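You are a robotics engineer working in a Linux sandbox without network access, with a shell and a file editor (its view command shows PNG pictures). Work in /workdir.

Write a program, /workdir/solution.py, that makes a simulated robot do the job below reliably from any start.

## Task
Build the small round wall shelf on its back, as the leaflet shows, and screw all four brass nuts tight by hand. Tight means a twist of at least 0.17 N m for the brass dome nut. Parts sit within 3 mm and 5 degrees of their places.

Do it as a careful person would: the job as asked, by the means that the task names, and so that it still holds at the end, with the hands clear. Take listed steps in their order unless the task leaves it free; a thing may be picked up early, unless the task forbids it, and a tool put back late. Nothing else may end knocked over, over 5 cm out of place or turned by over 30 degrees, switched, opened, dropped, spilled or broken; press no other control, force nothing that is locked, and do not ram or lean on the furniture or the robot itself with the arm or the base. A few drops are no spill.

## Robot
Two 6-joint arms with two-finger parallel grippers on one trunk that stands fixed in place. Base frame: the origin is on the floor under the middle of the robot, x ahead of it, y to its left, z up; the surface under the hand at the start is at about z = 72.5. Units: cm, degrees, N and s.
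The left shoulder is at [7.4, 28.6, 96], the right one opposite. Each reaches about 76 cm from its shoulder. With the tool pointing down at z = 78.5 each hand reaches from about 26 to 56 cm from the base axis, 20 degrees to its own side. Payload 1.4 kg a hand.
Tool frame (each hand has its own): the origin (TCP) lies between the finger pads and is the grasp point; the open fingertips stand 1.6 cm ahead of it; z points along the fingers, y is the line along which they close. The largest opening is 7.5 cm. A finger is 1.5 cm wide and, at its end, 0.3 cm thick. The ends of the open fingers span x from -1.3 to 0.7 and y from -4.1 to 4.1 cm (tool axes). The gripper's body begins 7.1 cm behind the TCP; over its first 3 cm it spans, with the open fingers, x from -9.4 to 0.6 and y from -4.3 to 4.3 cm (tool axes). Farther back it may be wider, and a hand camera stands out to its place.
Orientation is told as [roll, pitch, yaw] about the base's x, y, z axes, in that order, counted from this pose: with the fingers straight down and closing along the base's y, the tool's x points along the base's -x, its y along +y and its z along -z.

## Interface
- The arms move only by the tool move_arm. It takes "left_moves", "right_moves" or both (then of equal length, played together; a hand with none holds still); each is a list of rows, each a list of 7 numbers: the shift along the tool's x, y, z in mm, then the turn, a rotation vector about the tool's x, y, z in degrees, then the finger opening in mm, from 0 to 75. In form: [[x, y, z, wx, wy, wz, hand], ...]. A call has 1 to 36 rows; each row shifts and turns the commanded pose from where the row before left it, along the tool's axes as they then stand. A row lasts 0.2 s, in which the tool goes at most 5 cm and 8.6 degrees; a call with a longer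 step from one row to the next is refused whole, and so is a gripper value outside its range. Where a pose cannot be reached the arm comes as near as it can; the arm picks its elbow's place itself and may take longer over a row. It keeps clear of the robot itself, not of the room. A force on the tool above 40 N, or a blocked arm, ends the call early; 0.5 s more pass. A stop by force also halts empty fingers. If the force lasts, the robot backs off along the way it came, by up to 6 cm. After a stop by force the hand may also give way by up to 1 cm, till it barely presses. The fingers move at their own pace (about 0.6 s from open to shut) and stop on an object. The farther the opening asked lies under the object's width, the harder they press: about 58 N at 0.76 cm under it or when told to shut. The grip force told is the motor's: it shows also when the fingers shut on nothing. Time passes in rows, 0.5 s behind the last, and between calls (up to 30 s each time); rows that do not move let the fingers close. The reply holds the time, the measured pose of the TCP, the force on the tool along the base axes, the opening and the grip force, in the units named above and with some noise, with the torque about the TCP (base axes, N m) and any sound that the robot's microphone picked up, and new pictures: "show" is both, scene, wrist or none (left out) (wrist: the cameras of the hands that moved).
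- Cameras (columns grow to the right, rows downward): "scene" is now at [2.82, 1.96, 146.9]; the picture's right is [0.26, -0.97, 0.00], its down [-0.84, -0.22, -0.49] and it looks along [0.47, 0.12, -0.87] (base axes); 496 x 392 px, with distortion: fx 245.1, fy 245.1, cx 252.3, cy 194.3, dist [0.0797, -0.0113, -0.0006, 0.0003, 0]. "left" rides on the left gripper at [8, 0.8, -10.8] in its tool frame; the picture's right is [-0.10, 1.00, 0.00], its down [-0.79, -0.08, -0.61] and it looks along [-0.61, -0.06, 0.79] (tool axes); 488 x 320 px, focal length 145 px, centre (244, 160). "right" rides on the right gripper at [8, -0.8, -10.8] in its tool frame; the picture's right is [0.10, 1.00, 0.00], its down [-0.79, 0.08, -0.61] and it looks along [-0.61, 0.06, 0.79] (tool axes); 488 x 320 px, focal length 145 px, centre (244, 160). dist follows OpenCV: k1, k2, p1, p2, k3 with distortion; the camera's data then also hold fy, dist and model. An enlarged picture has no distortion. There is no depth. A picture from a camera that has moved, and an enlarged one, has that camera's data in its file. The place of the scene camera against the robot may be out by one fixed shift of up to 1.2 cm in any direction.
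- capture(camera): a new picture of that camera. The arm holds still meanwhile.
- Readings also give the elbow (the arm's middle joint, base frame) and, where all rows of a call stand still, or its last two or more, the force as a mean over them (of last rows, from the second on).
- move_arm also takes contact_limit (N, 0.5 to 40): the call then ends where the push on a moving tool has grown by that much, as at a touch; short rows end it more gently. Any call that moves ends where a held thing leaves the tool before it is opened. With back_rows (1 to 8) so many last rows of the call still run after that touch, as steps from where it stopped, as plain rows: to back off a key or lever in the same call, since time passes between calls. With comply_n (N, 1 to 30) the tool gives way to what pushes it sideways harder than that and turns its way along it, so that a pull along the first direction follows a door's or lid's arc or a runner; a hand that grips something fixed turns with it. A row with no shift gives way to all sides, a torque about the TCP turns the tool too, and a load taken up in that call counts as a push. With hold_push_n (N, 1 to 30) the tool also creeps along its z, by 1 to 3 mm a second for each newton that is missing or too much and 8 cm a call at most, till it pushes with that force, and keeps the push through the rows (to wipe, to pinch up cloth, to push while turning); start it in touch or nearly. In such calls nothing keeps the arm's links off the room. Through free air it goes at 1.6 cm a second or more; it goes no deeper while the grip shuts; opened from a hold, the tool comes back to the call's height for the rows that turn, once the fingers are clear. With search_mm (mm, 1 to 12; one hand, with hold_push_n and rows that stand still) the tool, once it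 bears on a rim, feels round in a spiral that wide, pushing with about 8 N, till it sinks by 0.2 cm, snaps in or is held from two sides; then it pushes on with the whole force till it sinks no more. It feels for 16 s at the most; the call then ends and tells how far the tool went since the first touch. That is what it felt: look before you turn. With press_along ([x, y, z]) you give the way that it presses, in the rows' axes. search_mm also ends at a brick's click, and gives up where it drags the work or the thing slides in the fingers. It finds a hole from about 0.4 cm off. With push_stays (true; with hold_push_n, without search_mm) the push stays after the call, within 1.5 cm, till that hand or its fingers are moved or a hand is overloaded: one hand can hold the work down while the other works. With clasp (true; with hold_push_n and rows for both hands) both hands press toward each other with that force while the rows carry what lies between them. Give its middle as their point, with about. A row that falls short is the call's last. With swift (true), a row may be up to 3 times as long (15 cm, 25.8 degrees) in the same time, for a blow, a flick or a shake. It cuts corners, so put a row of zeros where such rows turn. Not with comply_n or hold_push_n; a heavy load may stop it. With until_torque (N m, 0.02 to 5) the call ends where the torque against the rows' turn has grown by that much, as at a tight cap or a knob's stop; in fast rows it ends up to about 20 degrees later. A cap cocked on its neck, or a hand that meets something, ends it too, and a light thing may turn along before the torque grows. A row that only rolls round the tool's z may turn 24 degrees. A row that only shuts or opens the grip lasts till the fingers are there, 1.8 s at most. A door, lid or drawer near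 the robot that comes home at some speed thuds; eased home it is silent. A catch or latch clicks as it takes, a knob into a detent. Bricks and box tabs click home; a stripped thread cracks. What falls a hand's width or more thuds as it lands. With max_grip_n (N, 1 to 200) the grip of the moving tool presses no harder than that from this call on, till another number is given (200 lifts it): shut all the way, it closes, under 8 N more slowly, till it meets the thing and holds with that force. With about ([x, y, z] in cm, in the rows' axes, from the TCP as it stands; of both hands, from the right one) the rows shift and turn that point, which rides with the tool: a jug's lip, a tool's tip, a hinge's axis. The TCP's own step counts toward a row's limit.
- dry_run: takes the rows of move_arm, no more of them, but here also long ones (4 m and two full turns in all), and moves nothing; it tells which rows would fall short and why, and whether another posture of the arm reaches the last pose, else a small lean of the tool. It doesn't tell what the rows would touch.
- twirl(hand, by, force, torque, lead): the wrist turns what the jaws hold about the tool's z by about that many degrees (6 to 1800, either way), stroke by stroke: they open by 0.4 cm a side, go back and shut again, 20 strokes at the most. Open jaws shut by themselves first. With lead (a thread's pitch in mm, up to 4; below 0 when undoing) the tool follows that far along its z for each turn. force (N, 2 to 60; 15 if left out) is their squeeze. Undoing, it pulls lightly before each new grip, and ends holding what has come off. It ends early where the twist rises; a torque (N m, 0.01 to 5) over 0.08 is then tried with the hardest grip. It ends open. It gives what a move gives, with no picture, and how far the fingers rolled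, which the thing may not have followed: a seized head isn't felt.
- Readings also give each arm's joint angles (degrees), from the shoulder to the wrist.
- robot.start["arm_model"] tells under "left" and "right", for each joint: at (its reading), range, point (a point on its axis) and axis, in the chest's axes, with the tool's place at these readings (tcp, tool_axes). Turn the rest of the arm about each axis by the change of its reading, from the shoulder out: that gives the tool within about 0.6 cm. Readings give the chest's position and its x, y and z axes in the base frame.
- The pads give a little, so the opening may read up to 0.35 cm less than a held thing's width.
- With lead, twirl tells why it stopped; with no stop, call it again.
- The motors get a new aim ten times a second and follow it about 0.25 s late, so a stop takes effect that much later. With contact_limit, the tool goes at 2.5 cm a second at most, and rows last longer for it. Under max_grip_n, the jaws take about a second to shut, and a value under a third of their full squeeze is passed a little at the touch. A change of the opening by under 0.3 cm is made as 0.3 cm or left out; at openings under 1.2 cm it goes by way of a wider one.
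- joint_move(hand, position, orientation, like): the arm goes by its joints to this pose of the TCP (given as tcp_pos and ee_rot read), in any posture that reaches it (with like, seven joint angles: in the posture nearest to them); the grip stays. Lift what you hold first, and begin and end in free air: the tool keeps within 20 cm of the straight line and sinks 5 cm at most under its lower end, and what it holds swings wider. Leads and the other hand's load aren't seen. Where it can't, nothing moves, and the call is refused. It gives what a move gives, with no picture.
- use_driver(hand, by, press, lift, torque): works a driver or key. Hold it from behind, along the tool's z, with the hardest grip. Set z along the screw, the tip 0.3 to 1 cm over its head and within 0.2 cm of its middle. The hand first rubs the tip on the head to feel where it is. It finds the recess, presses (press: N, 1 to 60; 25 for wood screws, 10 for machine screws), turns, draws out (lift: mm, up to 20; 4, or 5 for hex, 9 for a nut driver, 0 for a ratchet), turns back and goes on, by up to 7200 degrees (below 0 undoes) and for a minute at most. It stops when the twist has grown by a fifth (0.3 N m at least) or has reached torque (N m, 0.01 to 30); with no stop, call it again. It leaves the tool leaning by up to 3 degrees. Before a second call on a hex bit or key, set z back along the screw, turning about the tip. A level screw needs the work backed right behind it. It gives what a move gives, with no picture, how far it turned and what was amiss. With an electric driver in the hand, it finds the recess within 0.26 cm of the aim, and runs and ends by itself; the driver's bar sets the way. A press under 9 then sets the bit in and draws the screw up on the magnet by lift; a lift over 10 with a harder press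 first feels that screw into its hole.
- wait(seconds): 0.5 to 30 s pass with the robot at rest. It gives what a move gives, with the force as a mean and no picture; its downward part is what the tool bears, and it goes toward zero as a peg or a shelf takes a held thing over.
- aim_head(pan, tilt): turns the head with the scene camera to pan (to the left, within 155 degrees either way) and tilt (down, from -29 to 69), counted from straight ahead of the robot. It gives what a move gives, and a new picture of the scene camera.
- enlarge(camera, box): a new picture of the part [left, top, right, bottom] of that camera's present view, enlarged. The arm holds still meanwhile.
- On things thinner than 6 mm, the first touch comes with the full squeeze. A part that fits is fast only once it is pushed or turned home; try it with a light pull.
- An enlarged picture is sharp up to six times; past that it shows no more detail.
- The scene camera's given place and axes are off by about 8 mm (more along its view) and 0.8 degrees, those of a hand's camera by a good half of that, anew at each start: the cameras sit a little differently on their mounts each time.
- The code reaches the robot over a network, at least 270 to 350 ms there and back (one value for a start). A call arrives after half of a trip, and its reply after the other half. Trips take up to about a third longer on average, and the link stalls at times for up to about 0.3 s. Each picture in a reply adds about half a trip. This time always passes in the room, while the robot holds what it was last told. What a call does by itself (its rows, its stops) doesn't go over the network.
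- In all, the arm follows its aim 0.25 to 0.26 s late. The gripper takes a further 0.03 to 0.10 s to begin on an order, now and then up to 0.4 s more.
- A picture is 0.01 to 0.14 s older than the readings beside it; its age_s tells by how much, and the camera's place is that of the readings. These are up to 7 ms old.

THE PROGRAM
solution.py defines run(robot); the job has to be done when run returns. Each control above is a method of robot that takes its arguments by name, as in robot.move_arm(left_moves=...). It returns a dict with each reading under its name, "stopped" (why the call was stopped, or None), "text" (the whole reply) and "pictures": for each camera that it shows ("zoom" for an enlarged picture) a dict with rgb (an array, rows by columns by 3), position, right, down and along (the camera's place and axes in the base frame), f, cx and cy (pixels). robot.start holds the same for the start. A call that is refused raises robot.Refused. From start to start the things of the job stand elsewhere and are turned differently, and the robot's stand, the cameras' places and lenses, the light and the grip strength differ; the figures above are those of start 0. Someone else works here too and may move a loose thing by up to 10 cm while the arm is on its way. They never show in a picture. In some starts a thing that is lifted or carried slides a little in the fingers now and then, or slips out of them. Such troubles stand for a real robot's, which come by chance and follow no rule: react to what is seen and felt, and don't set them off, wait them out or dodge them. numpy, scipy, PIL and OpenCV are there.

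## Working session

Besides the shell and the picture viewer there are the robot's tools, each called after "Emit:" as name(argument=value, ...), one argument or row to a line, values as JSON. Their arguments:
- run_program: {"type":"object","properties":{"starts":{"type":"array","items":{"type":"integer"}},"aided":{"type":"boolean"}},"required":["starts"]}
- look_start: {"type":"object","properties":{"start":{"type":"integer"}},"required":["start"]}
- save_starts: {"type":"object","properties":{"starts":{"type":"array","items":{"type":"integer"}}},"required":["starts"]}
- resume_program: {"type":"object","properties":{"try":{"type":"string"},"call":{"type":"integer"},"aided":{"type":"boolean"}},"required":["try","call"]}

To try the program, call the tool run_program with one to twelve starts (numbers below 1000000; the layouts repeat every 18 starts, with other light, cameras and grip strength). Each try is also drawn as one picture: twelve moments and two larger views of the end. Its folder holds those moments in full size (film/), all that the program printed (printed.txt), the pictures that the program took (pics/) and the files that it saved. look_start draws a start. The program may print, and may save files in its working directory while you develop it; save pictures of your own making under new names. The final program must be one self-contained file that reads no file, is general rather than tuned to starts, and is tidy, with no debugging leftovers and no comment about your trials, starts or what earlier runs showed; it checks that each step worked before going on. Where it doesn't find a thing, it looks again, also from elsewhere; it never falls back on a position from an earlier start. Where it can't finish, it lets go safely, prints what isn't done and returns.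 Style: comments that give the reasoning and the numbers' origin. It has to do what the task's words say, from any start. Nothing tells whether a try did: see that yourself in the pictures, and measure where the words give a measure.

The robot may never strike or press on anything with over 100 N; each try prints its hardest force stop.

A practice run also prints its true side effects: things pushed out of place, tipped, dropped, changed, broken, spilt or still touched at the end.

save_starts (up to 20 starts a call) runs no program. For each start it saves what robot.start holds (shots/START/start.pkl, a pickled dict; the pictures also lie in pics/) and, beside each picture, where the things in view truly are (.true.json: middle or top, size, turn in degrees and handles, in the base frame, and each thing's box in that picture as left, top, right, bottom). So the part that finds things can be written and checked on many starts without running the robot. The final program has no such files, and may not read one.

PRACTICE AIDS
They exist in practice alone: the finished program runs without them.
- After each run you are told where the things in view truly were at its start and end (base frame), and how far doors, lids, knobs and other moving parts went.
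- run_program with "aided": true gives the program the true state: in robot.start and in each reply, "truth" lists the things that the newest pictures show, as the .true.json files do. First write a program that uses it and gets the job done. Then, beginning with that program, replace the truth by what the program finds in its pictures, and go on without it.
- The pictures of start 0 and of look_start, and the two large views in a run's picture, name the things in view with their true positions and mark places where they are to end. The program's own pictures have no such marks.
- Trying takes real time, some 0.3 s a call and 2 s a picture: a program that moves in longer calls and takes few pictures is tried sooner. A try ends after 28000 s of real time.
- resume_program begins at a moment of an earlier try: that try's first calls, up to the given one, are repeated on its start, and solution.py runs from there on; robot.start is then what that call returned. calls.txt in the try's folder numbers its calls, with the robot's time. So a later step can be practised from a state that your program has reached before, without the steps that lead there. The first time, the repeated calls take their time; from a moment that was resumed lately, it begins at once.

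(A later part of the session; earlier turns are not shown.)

```bash
cd /workdir && wc -l src/*.py && cat src/10_geometry.py src/20_vision.py
```

```text
   334 src/10_geometry.py
   360 src/20_vision.py
   364 src/30_arm.py
   276 src/40_cell.py
   259 src/45_small.py
   250 src/50_job.py
   121 src/60_nuts.py
    77 src/70_run.py
  2041 total
"""Builds the small round wall shelf: two planks, four spacers, the front hoop, four nuts.

The holes are only 1.5 mm wider than the rods, while the arms are soft and their
readings are out by millimetres and degrees. So every fit is steered by sight:
edge models of the parts are fitted to enlarged pictures, which gives the parts'
places and the hands' true poses, and the joints are then nudged into line.

Units are cm and degrees. Poses are 4 x 4 matrices in the base frame. A twist is a
shift (cm) and a turn (radians) about a pose's own origin, along the base's axes.
"""
import itertools

import cv2
import numpy as np
from scipy.spatial.transform import Rotation

X, Y, Z = np.eye(3)
DEG = np.pi / 180


class Trouble(Exception):
    """A step that cannot be finished."""


class Dropped(Trouble):
    """What a hand held has left it."""


def best_first(options, surcharge):
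    """Yields (cost, option) pairs, cheapest first, working out the slow `surcharge` only as needed.

    A surcharge of None rules an option out.
    """
    ready = []
    for cost, option in sorted(options, key=lambda pair: pair[0]):
        while ready and ready[0][0] <= cost:
            yield ready.pop(0)
        extra = surcharge(option)
        if extra is not None:
            ready = sorted([*ready, (cost + extra, option)], key=lambda pair: pair[0])
    yield from ready


def cheapest(options, surcharge):
    return next(best_first(options, surcharge), (np.inf, None))


# ---------------------------------------------------------------- poses

def unit(v):
    return v / np.maximum(np.linalg.norm(v, axis=-1, keepdims=True), 1e-9)


def turn(vector):
    """The rotation matrix of a rotation vector in radians."""
    return cv2.Rodrigues(np.asarray(vector, float))[0]


def turn_vector(R):
    return Rotation.from_matrix(R).as_rotvec()


def pose(position=(0, 0, 0), R=np.eye(3)):
    T = np.eye(4)
    T[:3, :3], T[:3, 3] = R, position
    return T


def inverse(T):
    return pose(-T[:3, :3].T @ T[:3, 3], T[:3, :3].T)


def apply(T, points):
    return np.asarray(points, float) @ T[:3, :3].T + T[:3, 3]


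def twisted(T, twist):
    return pose(T[:3, 3] + twist[:3], turn(twist[3:]) @ T[:3, :3])


def twist_between(start, end):
    return np.r_[end[:3, 3] - start[:3, 3], turn_vector(end[:3, :3] @ start[:3, :3].T)]


def shifted(T, shift):
    return pose(T[:3, 3] + shift, T[:3, :3])


def heading(T):
    """The direction of a pose's x axis seen from above, in degrees."""
    return np.arctan2(T[1, 0], T[0, 0]) / DEG


def wrapped(degrees):
    return (degrees + 180) % 360 - 180


def upright(position, yaw=0.0):
    return pose(position, turn(Z * yaw * DEG))


def spread(shift, angle):
    """The covariance of a twist with these deviations (cm, degrees; one or three of each)."""
    return np.diag(np.r_[np.ones(3) * shift, np.ones(3) * angle * DEG] ** 2)


def sliding(shift, angle):
    """The covariance of a thing that may slide and turn on its level support."""
    return spread([shift, shift, 1e-3], [1e-3, 1e-3, angle])


FINGERS_DOWN = np.diag([-1.0, 1.0, -1.0])


def hand_axes(yaw, lean):
    """Tool axes with the fingers leaning `lean` degrees from straight down toward `yaw`.

    The lean is about the closing line, so the pads stay upright and so does what they hold.
    """
    return turn(Z * yaw * DEG) @ turn(-Y * lean * DEG) @ FINGERS_DOWN


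# ---------------------------------------------------------------- the parts' shapes
# Sizes as measured in pictures from many sides. A part's origin is the middle of its underside.

RING_OUTER, RING_INNER, HOOP_THICK = 15.44, 14.59, 0.82
BAR_X, BAR_HALF = (5.0, -7.0), 0.76             # the long bar and the short bar
ROD_Y, ROD_RADIUS, ROD_TOP = (11.2, 9.4), 0.29, 13.6
HOLE_RADIUS = 0.375
PLANK_HALF, PLANK_THICK, PLANK_HIGH = (13.1, 11.9), 1.39, 10.0
SPACER_RADIUS, SPACER_HIGH, SPACER_BORE = 0.805, 1.0, 0.355
NUT_RADIUS, NUT_SIDE, NUT_HIGH = 1.24, 1.24, 1.7
BOARD_HALF, BOARD_THICK = (17.0, 47.0), 0.9
BOARD_OFFSET = 4.0                              # from the back hoop's middle to the board's, toward the front hoop
FRONT_HOOP_REST = 1.77                          # height of the blocks under the front hoop
# The blocks on the board, as (x, y, half length, half width, height): they hold the planks and bear the front hoop.
BLOCKS = ([(x, y + gap, 1.2, 0.5, 2.18) for x in (-6, 6) for y in (-25, -31.5) for gap in (-1.3, 1.3)]
          + [(x, y, 1.15, 1.15, FRONT_HOOP_REST) for x in BAR_X for y in (24, 36)])
# The heights of the seats up a rod. A hoop's edges are rounded: it is 0.9 thick, though its outline is less.
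PLANK_SEAT, SPACER_SEAT, FRONT_SEAT, NUT_SEAT = np.cumsum([0.9, PLANK_HIGH, SPACER_HIGH, 0.9])
PLANK_WEIGHT, HOOP_WEIGHT = (1.7, 1.55), 1.7    # N, from how far the wrist sags under each
TABLE_Z = 72.5                                  # from the robot's description
RODS = [(bar, side) for bar in (0, 1) for side in (-1, 1)]


def rod_foot(rod):
    bar, side = rod
    return np.array([BAR_X[bar], side * ROD_Y[bar], 0.0])


SAMPLE = 0.2    # spacing of the points along a modelled edge


def straight_edge(a, b, face_1, face_2, trim=0.12):
    """Edge points as rows of (point, tangent, one face's normal, the other's).

    A normal's length is its face's width: a face too thin to resolve blurs the edge.
    """
    a, b = np.asarray(a, float), np.asarray(b, float)
    length = np.linalg.norm(b - a)
    along = np.linspace(trim, length - trim, max(2, int(length / SAMPLE)))
    points = a + along[:, None] * unit(b - a)
    return np.stack(np.broadcast_arrays(points, unit(b - a), face_1, face_2), 1)


def round_edge(centre, radius, face_1, face_2):
    """A level circular edge; each face's normal is given as (outward, upward)."""
    count = max(28, int(2 * np.pi * radius / SAMPLE))
    angle = (np.arange(count) + 0.5) * 2 * np.pi / count
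    out = np.stack([np.cos(angle), np.sin(angle), 0 * angle], 1)
    return np.stack([centre + radius * out, np.cross(Z, out),
                     face_1[0] * out + face_1[1] * Z, face_2[0] * out + face_2[1] * Z], 1)


def box_edges(low, high):
    size, edges = np.subtract(high, low), []
    for k in range(3):
        i, j = (k + 1) % 3, (k + 2) % 3
        for side_i in (0, 1):
            for side_j in (0, 1):
                a = low + np.eye(3)[i] * size[i] * side_i + np.eye(3)[j] * size[j] * side_j
                edges.append(straight_edge(a, a + np.eye(3)[k] * size[k],
                                           np.eye(3)[i] * (2 * side_i - 1) * size[j],
                                           np.eye(3)[j] * (2 * side_j - 1) * size[i]))
    return edges


def box_solid(low, high, inset=0.03):
    """A convex solid as planes (A, b) with A p <= b inside; the inset spares its own edges."""
    return np.r_[np.eye(3), -np.eye(3)], np.r_[high, np.negative(low)] - inset


def post_solid(foot, radius, height):
    angle = np.arange(12) * np.pi / 6
    A = np.r_[np.stack([np.cos(angle), np.sin(angle), 0 * angle], 1), [Z, -Z]]
    return A, A @ foot + np.r_[np.full(12, 0.93 * radius), height - 0.03, -0.03]


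def placed(solid, T):
    A = solid[0] @ T[:3, :3].T
    return A, solid[1] + A @ T[:3, 3]


class Shape:
    """Fixed edges, the solids that hide things, upright cylinders (foot, radius, height) and the holes' mouths."""

    def __init__(self, edges, solids=(), posts=(), holes=((0, 0, 0),), ring=False):
        self.edges, self.solids, self.posts, self.holes, self.ring = np.concatenate(edges), solids, posts, holes, ring

    def edges_from(self, eye):
        """All edges as seen from a point: a cylinder's outline moves with the eye."""
        edges = [self.edges]
        for foot, radius, height in self.posts:
            to_eye = (eye - foot) * [1, 1, 0]
            near = min(radius / max(np.linalg.norm(to_eye), 1e-3), 1.0)
            to_eye = unit(to_eye)
            for side in (-1, 1):
                a = foot + radius * (near * to_eye + side * np.sqrt(1 - near ** 2) * np.cross(Z, to_eye))
                edges.append(straight_edge(a, a + height * Z, 4 * radius * to_eye, -to_eye))
        return np.concatenate(edges)


def hoop_shape(holes):
    wide, edges, solids = RING_OUTER - RING_INNER, [], []
    for z, up in ((HOOP_THICK, wide), (0, -wide)):
        edges.append(round_edge(z * Z, RING_OUTER, (0, up), (HOOP_THICK, 0)))
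        inner = round_edge(z * Z, RING_INNER, (0, up), (-HOOP_THICK, 0))
        edges.append(inner[np.abs(inner[:, 0, :1] - BAR_X).min(1) > BAR_HALF + 0.2])
    for x in BAR_X:
        half = np.sqrt(RING_INNER ** 2 - (abs(x) + BAR_HALF) ** 2)
        low, high = np.array([x - BAR_HALF, -half, 0]), np.array([x + BAR_HALF, half, HOOP_THICK])
        edges += box_edges(low, high)[4:8]      # the four that run along the bar
        solids.append(box_solid(low, high))
    if holes:
        edges += [round_edge(rod_foot(rod) + HOOP_THICK * Z, HOLE_RADIUS, (0, 1), (0, 1)) for rod in RODS]
    return Shape(edges, solids, holes=[rod_foot(rod) for rod in RODS], ring=True)


def rod_shape(rod):
    foot = rod_foot(rod) + HOOP_THICK * Z
    height = ROD_TOP - HOOP_THICK
    return Shape([round_edge(foot + (height - 0.06) * Z, ROD_RADIUS - 0.03, (0, 1), (0, 1))],
                 [post_solid(foot, ROD_RADIUS, height - 0.06)], [(foot, ROD_RADIUS, height)])


def plank_shape(bar):
    """The plank runs along its own y, as it does on the hoop."""
    high = np.array([PLANK_THICK / 2, PLANK_HALF[bar], PLANK_HIGH])
    low = high * [-1, -1, 0]
    holes = [side * ROD_Y[bar] * Y for side in (-1, 1)]
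    rims = [round_edge(hole + PLANK_HIGH * Z, HOLE_RADIUS, (0, 1), (0, 1)) for hole in holes]
    return Shape(box_edges(low, high) + rims, [box_solid(low, high)], holes=holes)


def spacer_shape():
    wall, foot, edges = SPACER_RADIUS - SPACER_BORE, np.zeros(3), []
    for centre, up in ((SPACER_HIGH * Z, 1), (foot, -1)):
        edges += [round_edge(centre, SPACER_RADIUS, (0, up * wall), (SPACER_HIGH, 0)),
                  round_edge(centre, SPACER_BORE, (0, up), (0, up))]
    return Shape(edges, [post_solid(foot, SPACER_RADIUS, SPACER_HIGH)], [(foot, SPACER_RADIUS, SPACER_HIGH)])


def nut_shape():
    """The nut's twelve flats are taken as round; its dome only hides things."""
    foot = np.zeros(3)
    return Shape([round_edge(NUT_SIDE * Z, NUT_RADIUS, (0.3, 0.95), (NUT_SIDE, 0)),
                  round_edge(foot, NUT_RADIUS, (0, -1), (NUT_SIDE, 0))],
                 [post_solid(foot, NUT_RADIUS, NUT_SIDE), post_solid(foot, 0.8, NUT_HIGH - 0.08)],
                 [(foot, NUT_RADIUS, NUT_SIDE)])


# The small parts: shape, radius and height of the side that the fingers hold.
SMALL = {"spacer": (spacer_shape(), SPACER_RADIUS, SPACER_HIGH), "nut": (nut_shape(), NUT_RADIUS, NUT_SIDE)}


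def blocks_shape():
    corners = [(np.array([x - dx, y - dy, 0]), np.array([x + dx, y + dy, height])) for x, y, dx, dy, height in BLOCKS]
    return Shape([edge for box in corners for edge in box_edges(*box)], [box_solid(*box) for box in corners])


def board_shape():
    """The job board; its origin is the middle of its top face."""
    high = np.r_[BOARD_HALF, 0.0]
    return Shape(box_edges(-high - BOARD_THICK * Z, high), [box_solid(-high - BOARD_THICK * Z, high)])


# A finger's outline as its hand camera sees it: (tool x, distance out from the pad, tool z).
FINGER = np.array([[0.6, 0, 1.65], [-0.44, 0, 1.68], [-1.68, 0, 0.4], [-3.7, 0.08, -2.8],
                   [0.6, 0.3, 1.57], [0.58, 0.78, -1.04], [0.56, 2.16, -4.3]])
FINGER_LINES = ((0, 1), (1, 2), (2, 3), (4, 5), (5, 6), (0, 4))
FINGERTIP = 1.65    # how far the fingers reach past the TCP


def fingers_shape(width):
    corners = [(FINGER + Y * width / 2) * [1, side, 1] for side in (-1, 1)]
    toward_camera = np.array([3.0, 0, -4.0])
    return Shape([straight_edge(c[a], c[b], toward_camera, toward_camera, 0.08)
                  for c in corners for a, b in FINGER_LINES])


def gripper_solids(width):
    """The fingers, the gripper's body and its motor, a little oversize, in the tool's frame."""
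    solids = [box_solid([-9.6, -6.6, -11.5], [0.9, 6.6, -6.0]), box_solid([-8, -3.6, -22], [-0.8, 3.6, -11])]
    for side in (-1, 1):
        for z_low, z_high, thick, flare in ((-1.0, 1.85, 0.95, 0.18), (-7.0, -1.0, 0.95, 0.43)):
            A = np.array([X, Z, -Z, -side * Y, [0, side, flare], [-1, 0, 0.62]])
            solids.append((A, np.array([0.72, z_high, -z_low, 0.06 - width / 2,
                                        width / 2 + thick - flare, 2.05])))
    return solids


TIP_POINTS = 16     # so many of the gripper's points belong to the fingers' ends, and come first


def gripper_points(width, camera):
    """Points over the outside of the fingers, the gripper and its camera, in the tool's frame."""
    tip = [[0.6, 0.3, 1.65], [-0.45, 0.3, 1.65], [0.6, 0, 1.65], [-0.45, 0, 1.65], [0.6, 0.55, 0.3],
           [-1.7, 0.55, 0.4], [0.6, 0.8, -1], [-2.6, 0.8, -1]]
    root = [[0.6, 1.5, -2.7], [-3.7, 1.5, -2.8], [0.6, 2.2, -4.3], [-3, 2.2, -4.3], [-6, 2.2, -4.3],
            [0.6, 2.2, -6], [-4, 2.2, -6], [-8.5, 2.2, -6]]
    fingers = [(np.array(part) + Y * width / 2) * [1, side, 1] for part in (tip, root) for side in (-1, 1)]
    body = [[x, y, z] for x in (-9.4, -7, -4.4, -2, 0.6) for y in np.linspace(-5, 5, 9) for z in (-7.1, -9, -11)]
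    motor = [[-4.4 + 3.6 * np.cos(a), 3.6 * np.sin(a), z] for a in np.arange(8) * np.pi / 4 for z in (-14, -19, -24)]
    cube = [apply(camera, [x, y, z]) for x in (-1.4, 0, 1.4) for y in (-1.4, 0, 1.4) for z in (-2.6, -1.2, 0.2)]
    return np.concatenate([*fingers, body, motor, cube])


def clearance(points, solids):
    """How far the nearest of the points is from the nearest of the solids (never overrated)."""
    return min((points @ A.T - b).max(1).min() for A, b in solids)


# The plate that carries both arms, as the head camera shows it.
PLATE = box_solid([-20, -42, 86], [15.8, 42, 89.5])


# ---------------------------------------------------------------- seeing

class Frame:
    """A pose that pictures can improve, and the shape that sits there, if any.

    It rides on `parent`; `cov` is the covariance of its twist along the parent's axes.
    """

    def __init__(self, local, cov=None, parent=None, shape=None):
        self.local, self.cov, self.parent, self.shape = local, cov, parent, shape

    @property
    def T(self):
        return self.local if self.parent is None else self.parent.T @ self.local

    def solids(self):
        return [placed(solid, self.T) for solid in self.shape.solids]

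    def rides_on(self, frame):
        return self is frame or (self.parent is not None and self.parent.rides_on(frame))

    def attach(self, parent, cov):
        """From now on it rides on another frame (or none), from where it is."""
< truncated lines 370-426 >
    def hides(self, points, things):
        """Which points lie behind the robot or behind one of these things."""
        solids = self.blockers + [solid for thing in things for solid in thing.solids()]
        return hidden(self.T[:3, 3], points, solids, [thing.T for thing in things if thing.shape.ring])

    def sample(self, pixels, image=None):
        pixels = np.asarray(pixels, np.float32)
        return cv2.remap(self.image if image is None else image, pixels[..., 0], pixels[..., 1],
                         cv2.INTER_LINEAR, borderMode=cv2.BORDER_REPLICATE)

    def edge_field(self, blur):
        """Edge strength by direction (as a doubled angle), less its wider mean so that grain counts little."""
        smooth = cv2.GaussianBlur(self.image, (0, 0), 0.8)
        gx, gy = cv2.Sobel(smooth, -1, 1, 0) / 8, cv2.Sobel(smooth, -1, 0, 1) / 8
        xx, xy, yy = (gx * gx).mean(2), (gx * gy).mean(2), (gy * gy).mean(2)
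        strength = np.sqrt(xx + yy) + 1e-3
        field = np.dstack([xx - yy, 2 * xy]) / (strength * (strength + 8))[..., None]
        return cv2.GaussianBlur(field, (0, 0), blur) - 0.6 * cv2.GaussianBlur(field, (0, 0), 3 * blur + 2)

    def nearest_edges(self, pixels, normals, reach):
        """For each point, how far along its normal the likeliest edge lies, and how strong it is."""
        steps = np.arange(-reach - 3, reach + 3.01, 0.5)
        line = pixels[:, None] + steps[:, None] * normals[:, None]
        beside = normals[:, None, ::-1] * [1, -1]
        profile = sum(self.sample(line + k * beside) for k in (-1, 0, 1)) / 3
        taps = np.arange(-5, 6) * 0.5
        kernel = taps * np.exp(-taps ** 2)
        slope = cv2.filter2D(profile, -1, (kernel / (kernel @ taps))[None].astype(np.float32))
        strength, steps = np.sqrt((slope[:, 5:-5] ** 2).mean(2)), steps[6:-6]
        left, middle, right = strength[:, :-2], strength[:, 1:-1], strength[:, 2:]
        peaks = (middle >= left) & (middle > right) & (middle > 2.5)
        merit = peaks * np.sqrt(middle) * np.exp(-2 * (steps / reach) ** 2)
        best = np.arange(len(pixels)), merit.argmax(1)
        a, b, c = left[best], middle[best], right[best]
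        return steps[best[1]] + 0.25 * (a - c) / np.minimum(a - 2 * b + c, -1e-6), b * peaks[best]


def hidden(eye, points, solids, rings):
    """Which points a solid or a hoop's ring hides from the eye."""
    rays, out = points - eye, np.zeros(len(points), bool)
    for A, b in solids:
        speed = rays @ A.T
        with np.errstate(divide="ignore", invalid="ignore"):
            meets = (b - A @ eye) / speed
        out |= np.where(speed < 0, meets, 0).max(1).clip(0) < np.where(speed >= 0, meets, 1).min(1).clip(max=1)
    for T in rings:
        start, rays = apply(inverse(T), eye), (points - eye) @ T[:3, :3]
        for z in (0.1, HOOP_THICK - 0.1):
            share = (z - start[2]) / np.where(abs(rays[:, 2]) < 1e-6, 1e-6, rays[:, 2])
            radius = np.linalg.norm(start[:2] + share[:, None] * rays[:, :2], axis=1)
            out |= (share > 0) & (share < 0.998) & (radius > RING_INNER + 0.02) & (radius < RING_OUTER - 0.02)
    return out


class Outline:
    """The edge points of one body that one picture should show."""

    def __init__(self, picture, body, others):
        self.picture, self.body = picture, body
        eye = apply(inverse(body.T), picture.T[:3, 3])
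        edges = body.shape.edges_from(eye)
        points = apply(body.T, edges[:, 0])
        depth = apply(inverse(picture.T), points)[:, 2].clip(1e-3)
        pixels = picture.project(points)
        view = unit(eye - edges[:, 0])
        facing = np.einsum("nfk,nk->nf", unit(edges[:, 2:]), view)
        widths = np.einsum("nfk,nk->nf", edges[:, 2:], view) * (picture.f / depth)[:, None]
        # Edges under 4 px apart run together; points closer than 3 px tell nothing new.
        weight = np.where(widths > 0.7, widths / 4, 1).min(1).clip(0.15, 1) ** 2 * (widths.max(1) / 3).clip(0, 1)
        spaced = np.arange(len(edges)) * 0.618 % 1 < SAMPLE * picture.f / depth / 3
        keep = np.flatnonzero(spaced & (facing.max(1) > 0.1) & (depth > 2)
                              & (pixels > 4).all(1) & (pixels < picture.size - 5).all(1))
        keep = keep[~picture.hides(points[keep], others)]
        self.edges, self.weight = edges[keep], weight[keep]

    def place(self):
        """The points in the base frame, their pixels and the edge's normal in the picture."""
        points = apply(self.body.T, self.edges[:, 0])
        along = np.einsum("nij,nj->ni", self.picture.slope(points), self.edges[:, 1] @ self.body.T[:3, :3].T)
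        return points, self.picture.project(points), unit(along)[:, ::-1] * [1, -1]

    def jacobian(self, points, free):
        """How the pixels move with the twists of the free frames."""
        slope = self.picture.slope(points)
        J = np.zeros((len(points), 2, 6 * len(free)))
        for k, frame in enumerate(free):
            sign = self.body.rides_on(frame) - self.picture.camera.rides_on(frame)
            if sign:
                axes = sign * (np.eye(3) if frame.parent is None else frame.parent.T[:3, :3])
                lever = (points - frame.T[:3, 3])[:, None]
                J[:, :, 6 * k:6 * k + 6] = np.concatenate([slope @ axes, np.cross(lever, slope) @ axes], 2)
        return J


def outlines(pictures, bodies, others=()):
    found = [Outline(picture, body, [*bodies, *others]) for picture in pictures for body in bodies
             if picture.only in (None, body)]
    return [outline for outline in found if len(outline.edges) > 2]


def joint_covariance(frames):
    cov = np.zeros((6 * len(frames),) * 2)
    for k, frame in enumerate(frames):
        cov[6 * k:6 * k + 6, 6 * k:6 * k + 6] = frame.cov
    return cov


def coarse_fit(pictures, bodies, free, others):
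    """Draws poses from the frames' uncertainty and closes in on those that lie best on edges."""
    seen = outlines(pictures, bodies, others)
    if not seen:
        return
    stride = 1 + sum(len(o.edges) for o in seen) // 600
    views = []
    for picture in pictures:
        parts = []
        for outline in (o for o in seen if o.picture is picture):
            points, pixels, n = (a[::stride] for a in outline.place())
            direction = np.stack([n[:, 0] ** 2 - n[:, 1] ** 2, 2 * n[:, 0] * n[:, 1]], 1)
            parts.append((pixels, outline.jacobian(points, free), direction))
        if parts:
            views.append((picture, *map(np.concatenate, zip(*parts))))
    random = np.random.default_rng(0)
    mean, cov = np.zeros(6 * len(free)), joint_covariance(free)
    prior = np.linalg.inv(cov)
    for _ in range(9):
        twists = mean + random.standard_normal((900, len(mean))) @ np.linalg.cholesky(cov).T
        score, widest = 0, 0
        for picture, pixels, J, direction in views:
            moves = (twists @ J.reshape(-1, len(mean)).T).reshape(len(twists), -1, 2)
            scatter = moves.std(0).mean()
            widest = max(widest, scatter)
            field = picture.edge_field(np.clip(scatter / 4, 1.0, 5.0))
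            score = score + np.einsum("cnk,nk->c", picture.sample(pixels + moves, field), direction)
        score -= 0.01 * np.ptp(score) * np.einsum("ci,ij,cj->c", twists, prior, twists) / 2
        best = twists[np.argsort(-score)[:30]]
        mean, cov = best[:10].mean(0), 0.7 * np.cov(best.T) + 0.12 * cov
        if widest < 1.5:
            break
    for k, frame in enumerate(free):
        frame.local = twisted(frame.local, mean[6 * k:6 * k + 6])


def fit(pictures, bodies, free, others=(), coarse=True):
    """Moves the free frames till the bodies' edges lie on the pictures' edges.

    `others` only hide things. Returns for each body the share of its edge points
    that found an edge within a pixel, and how many points there were.
    """
    starts, prior = [frame.local for frame in free], np.linalg.inv(joint_covariance(free))
    if coarse and free:
        coarse_fit(pictures, bodies, free, others)
    information, seen = prior, []
    for number, reach in enumerate((5, 3.5, 2.5, 2, 2) if free else (2,)):
        if number in (0, 2):
            seen = outlines(pictures, bodies, others)
        for outline in seen:
            _, pixels, normals = outline.place()
            offset, outline.strength = outline.picture.nearest_edges(pixels, normals, reach)
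            outline.found = pixels + offset[:, None] * normals
        for _ in range(3 if free else 0):
            information = prior.copy()
            pull = prior @ np.concatenate([twist_between(f.local, T) for f, T in zip(free, starts)])
            for outline in seen:
                points, pixels, normals = outline.place()
                J = np.einsum("ni,nij->nj", normals, outline.jacobian(points, free))
                miss = ((outline.found - pixels) * normals).sum(1)
                # Neighbouring points err alike, so each counts as if it were 1.4 px uncertain.
                weight = 0.5 * outline.weight * (outline.strength / 15).clip(0, 1)
                weight /= 1 + (miss / (0.25 * reach)) ** 2
                information += J.T @ (J * weight[:, None])
                pull += J.T @ (miss * weight)
            step = np.linalg.solve(information, pull)
            for k, frame in enumerate(free):
                frame.local = twisted(frame.local, step[6 * k:6 * k + 6])
    cov = np.linalg.inv(information)
    for k, frame in enumerate(free):
        frame.cov = cov[6 * k:6 * k + 6, 6 * k:6 * k + 6]
    hits = {body: [] for body in bodies}
    for outline in seen:
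        _, pixels, normals = outline.place()
        miss = ((outline.found - pixels) * normals).sum(1)
        hits[outline.body].extend((abs(miss) < 1) & (outline.strength > 3.5))
    return {body: (np.mean(hit) if hit else 0.0, len(hit)) for body, hit in hits.items()}


def support(result, bodies):
    """The share of the edge points of these bodies that a fit found."""
    return sum(result[b][0] * result[b][1] for b in bodies) / max(sum(result[b][1] for b in bodies), 1)


def search_level(picture, shape, z, centre, half, yaws, count=1):
    """The best poses of a shape standing at height z within `half` (x, y) of a centre."""
    field = picture.edge_field(max(1.0, 0.4 * picture.f / np.linalg.norm(picture.T[:3, 3] - np.r_[centre, z])))
    grid = np.stack(np.meshgrid(np.arange(-half[0], half[0], 0.7), np.arange(-half[1], half[1], 0.7), [0]), -1)
    grid, found = grid.reshape(-1, 3), []
    for yaw in yaws:
        body = Frame(upright(np.r_[centre, z], yaw), shape=shape)
        outline = Outline(picture, body, [body])
        if len(outline.edges) < 10:
            continue
        points, _, n = (a[::1 + len(outline.edges) // 130] for a in outline.place())
        direction = np.stack([n[:, 0] ** 2 - n[:, 1] ** 2, 2 * n[:, 0] * n[:, 1]], 1)
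        pixels = picture.project(points + grid[:, None])
        inside = ((pixels > 0) & (pixels < picture.size - 1)).all(2)
        score = (np.einsum("cnk,nk->cn", picture.sample(pixels, field), direction) * inside).mean(1)
        found += [(score[k], shifted(body.T, grid[k])) for k in np.argsort(-score)[:60]]
    best = []
    for _, T in sorted(found, key=lambda item: -item[0]):
        if all(np.linalg.norm(T[:3, 3] - other[:3, 3]) > 4 for other in best):
            best.append(T)
    return best[:count]


def colour_spots(picture, board, things):
    """White and brass-coloured patches of a small part's size on and round the board.

    The picture is laid flat as if seen from above; the grey board gives the white balance.
    Returns (merit, kind, point), best first.
    """
    cell, (half_x, half_y) = 0.15, np.add(BOARD_HALF, 12)
    grid = np.stack(np.meshgrid(np.arange(-half_x, half_x, cell), np.arange(-half_y, half_y, cell), [0.8]), -1)[:, :, 0]
    points = apply(board, grid)
    inside = picture.covers(points) & (unit(picture.T[:3, 3] - points)[..., 2] > 0.4)
    on_board = inside & (abs(grid[..., :2]) < BOARD_HALF).all(2)
    if not on_board.any():
        return []
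    top = picture.sample(picture.project(points).clip(-1, 1000))
    plain = top[on_board & (np.ptp(top, axis=2) < 0.3 * top.max(2))]
    if len(plain) > 100:
        top *= np.median(plain.mean(1, keepdims=True) / plain.clip(1), 0)
    light = top.min(2)
    ground = cv2.medianBlur(light.clip(0, 255).astype(np.uint8), 41)
    red, green, blue = np.moveaxis(top, 2, 0)
    warmth = (red - blue) / (red + blue + 10)
    masks = {"spacer": (light > np.minimum(1.35 * ground + 15, 0.5 * ground + 115)) & (abs(warmth) < 0.1),
             "nut": (warmth > 0.15) & (green < red) & (green > 0.35 * red + 0.65 * blue)}
    offsets = np.hypot(*np.mgrid[-20:21, -20:21]) * cell
    rays = np.exp(1j * np.arange(16) * np.pi / 8)[:, None] * np.arange(1, 2.6, 0.1) / cell
    spots = []
    for kind, mask in masks.items():
        mask &= inside
        mask[mask] = ~(picture.hides(points[mask], things) | picture.hides(points[mask] - 0.7 * Z, things))
        radius, mask = SMALL[kind][1], mask.astype(np.float32)
        disc, rim = offsets < radius, abs(offsets - radius - 1.1) < 0.35
        merit = cv2.filter2D(mask, -1, disc / disc.sum() - 1.5 * rim / rim.sum())
        signal = light if kind == "spacer" else mask
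        middle = cv2.filter2D(signal, -1, disc / disc.sum())
        for _ in range(12):
            best = np.unravel_index(merit.argmax(), merit.shape)
            if merit[best] < 0.45:
                break
            # A part stands out on all sides; glare beside a shadow, or a stripe, does not.
            around = picture.sample(np.dstack([best[1] + radius * rays.real, best[0] + radius * rays.imag]), signal)
            if around.min(1).max() < 0.85 * middle[best]:
                spots.append((merit[best], kind, points[best]))
            cv2.circle(merit, best[::-1], int(1.7 * radius / cell), 0, -1)
    # A nut's highlights are white too.
    nuts = [point for _, kind, point in spots if kind == "nut"]
    spots = [spot for spot in spots if spot[1] == "nut" or all(np.linalg.norm(spot[2] - nut) > 1.4 for nut in nuts)]
    return sorted(spots, key=lambda spot: -spot[0])


def view_box(data, T, points, margin):
    """The box of a camera's plain picture that holds these points with a margin (cm) round them."""
    p = apply(inverse(T), points)
    p[:, 2] = p[:, 2].clip(2)
    flat = p[:, :2] / p[:, 2:]
    k = data.get("dist", (0, 0))
    radius = (flat ** 2).sum(1, keepdims=True).clip(max=3)
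    pixels = data["f"] * flat * (1 + k[0] * radius + k[1] * radius ** 2) + [data["cx"], data["cy"]]
    size = np.array(data["rgb"].shape[1::-1], float)
    pad = margin * data["f"] / p[:, 2:]
    low, high = (pixels - pad).min(0).clip(0, size), (pixels + pad).max(0).clip(0, size)
    half = size / 2 * np.clip(((high - low) / size).max(), 1 / 6, 1)    # sharp up to six times
    middle = np.clip((low + high) / 2, half, size - half)
    return [int(round(v)) for v in (*(middle - half), *(middle + half))]
```

```bash
cd /workdir && sed -n 20,100p src/20_vision.py
```

```text
    def rides_on(self, frame):
        return self is frame or (self.parent is not None and self.parent.rides_on(frame))

    def attach(self, parent, cov):
        """From now on it rides on another frame (or none), from where it is."""
        T = self.T
        self.local, self.cov, self.parent = T if parent is None else inverse(parent.T) @ T, cov, parent


class SmallPart(Frame):
    """A spacer or a nut; `merit` tells how surely it was seen."""

    def __init__(self, kind, T, cov=None, merit=1.0):
        super().__init__(T, cov, shape=SMALL[kind][0])
        self.kind, self.merit, (self.radius, self.height) = kind, merit, SMALL[kind][1:]

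    @property
    def centre(self):
        return apply(self.T, self.height / 2 * Z)

    def tilt(self, axis=None):
        """How many degrees its axis is from upright; a spacer is the same either way up."""
        up = (self.T[:3, 2] if axis is None else axis)[2]
        return np.arccos(np.clip(abs(up) if self.kind == "spacer" else up, -1, 1)) / DEG


def camera_pose(data):
    axes = np.array([data["right"], data["down"], data["along"]], float).T
    return pose(data["position"], Rotation.from_matrix(axes).as_matrix())


class Picture:
    """An undistorted picture; `blockers` are the robot's parts that hide things in it."""

    def __init__(self, data, camera, blockers=()):
        self.image = data["rgb"].astype(np.float32)
        self.size = np.array(self.image.shape[1::-1])
        self.f, self.centre = data["f"], np.array([data["cx"], data["cy"]]) - 0.5
        self.camera, self.blockers, self.only = camera, list(blockers), None

    @property
    def T(self):
        return self.camera.T

    def project(self, points):
        p = apply(inverse(self.T), points)
        return self.f * p[..., :2] / np.maximum(p[..., 2:], 1e-3) + self.centre

    def slope(self, points):
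        """How each point's pixel moves when the point does: 2 x 3 a point."""
        R = self.T[:3, :3]
        p = apply(inverse(self.T), points)
        return self.f / p[:, 2, None, None] * (R.T[:2] - (p[:, :2] / p[:, 2:])[:, :, None] * R[:, 2])

    def on_level(self, pixel, z):
        """The point at height z that shows at this pixel."""
        ray = self.T[:3, :3] @ np.r_[(np.asarray(pixel) - self.centre) / self.f, 1.0]
        return self.T[:3, 3] + ray * (z - self.T[2, 3]) / ray[2]

    def covers(self, points):
        pixels = self.project(points)
        return ((pixels > 0) & (pixels < self.size - 1)).all(-1)

    def hides(self, points, things):
        """Which points lie behind the robot or behind one of these things."""
        solids = self.blockers + [solid for thing in things for solid in thing.solids()]
        return hidden(self.T[:3, 3], points, solids, [thing.T for thing in things if thing.shape.ring])

    def sample(self, pixels, image=None):
        pixels = np.asarray(pixels, np.float32)
        return cv2.remap(self.image if image is None else image, pixels[..., 0], pixels[..., 1],
                         cv2.INTER_LINEAR, borderMode=cv2.BORDER_REPLICATE)

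    def edge_field(self, blur):
        """Edge strength by direction (as a doubled angle), less its wider mean so that grain counts little."""
        smooth = cv2.GaussianBlur(self.image, (0, 0), 0.8)
        gx, gy = cv2.Sobel(smooth, -1, 1, 0) / 8, cv2.Sobel(smooth, -1, 0, 1) / 8
        xx, xy, yy = (gx * gx).mean(2), (gx * gy).mean(2), (gy * gy).mean(2)
        strength = np.sqrt(xx + yy) + 1e-3
        field = np.dstack([xx - yy, 2 * xy]) / (strength * (strength + 8))[..., None]
```

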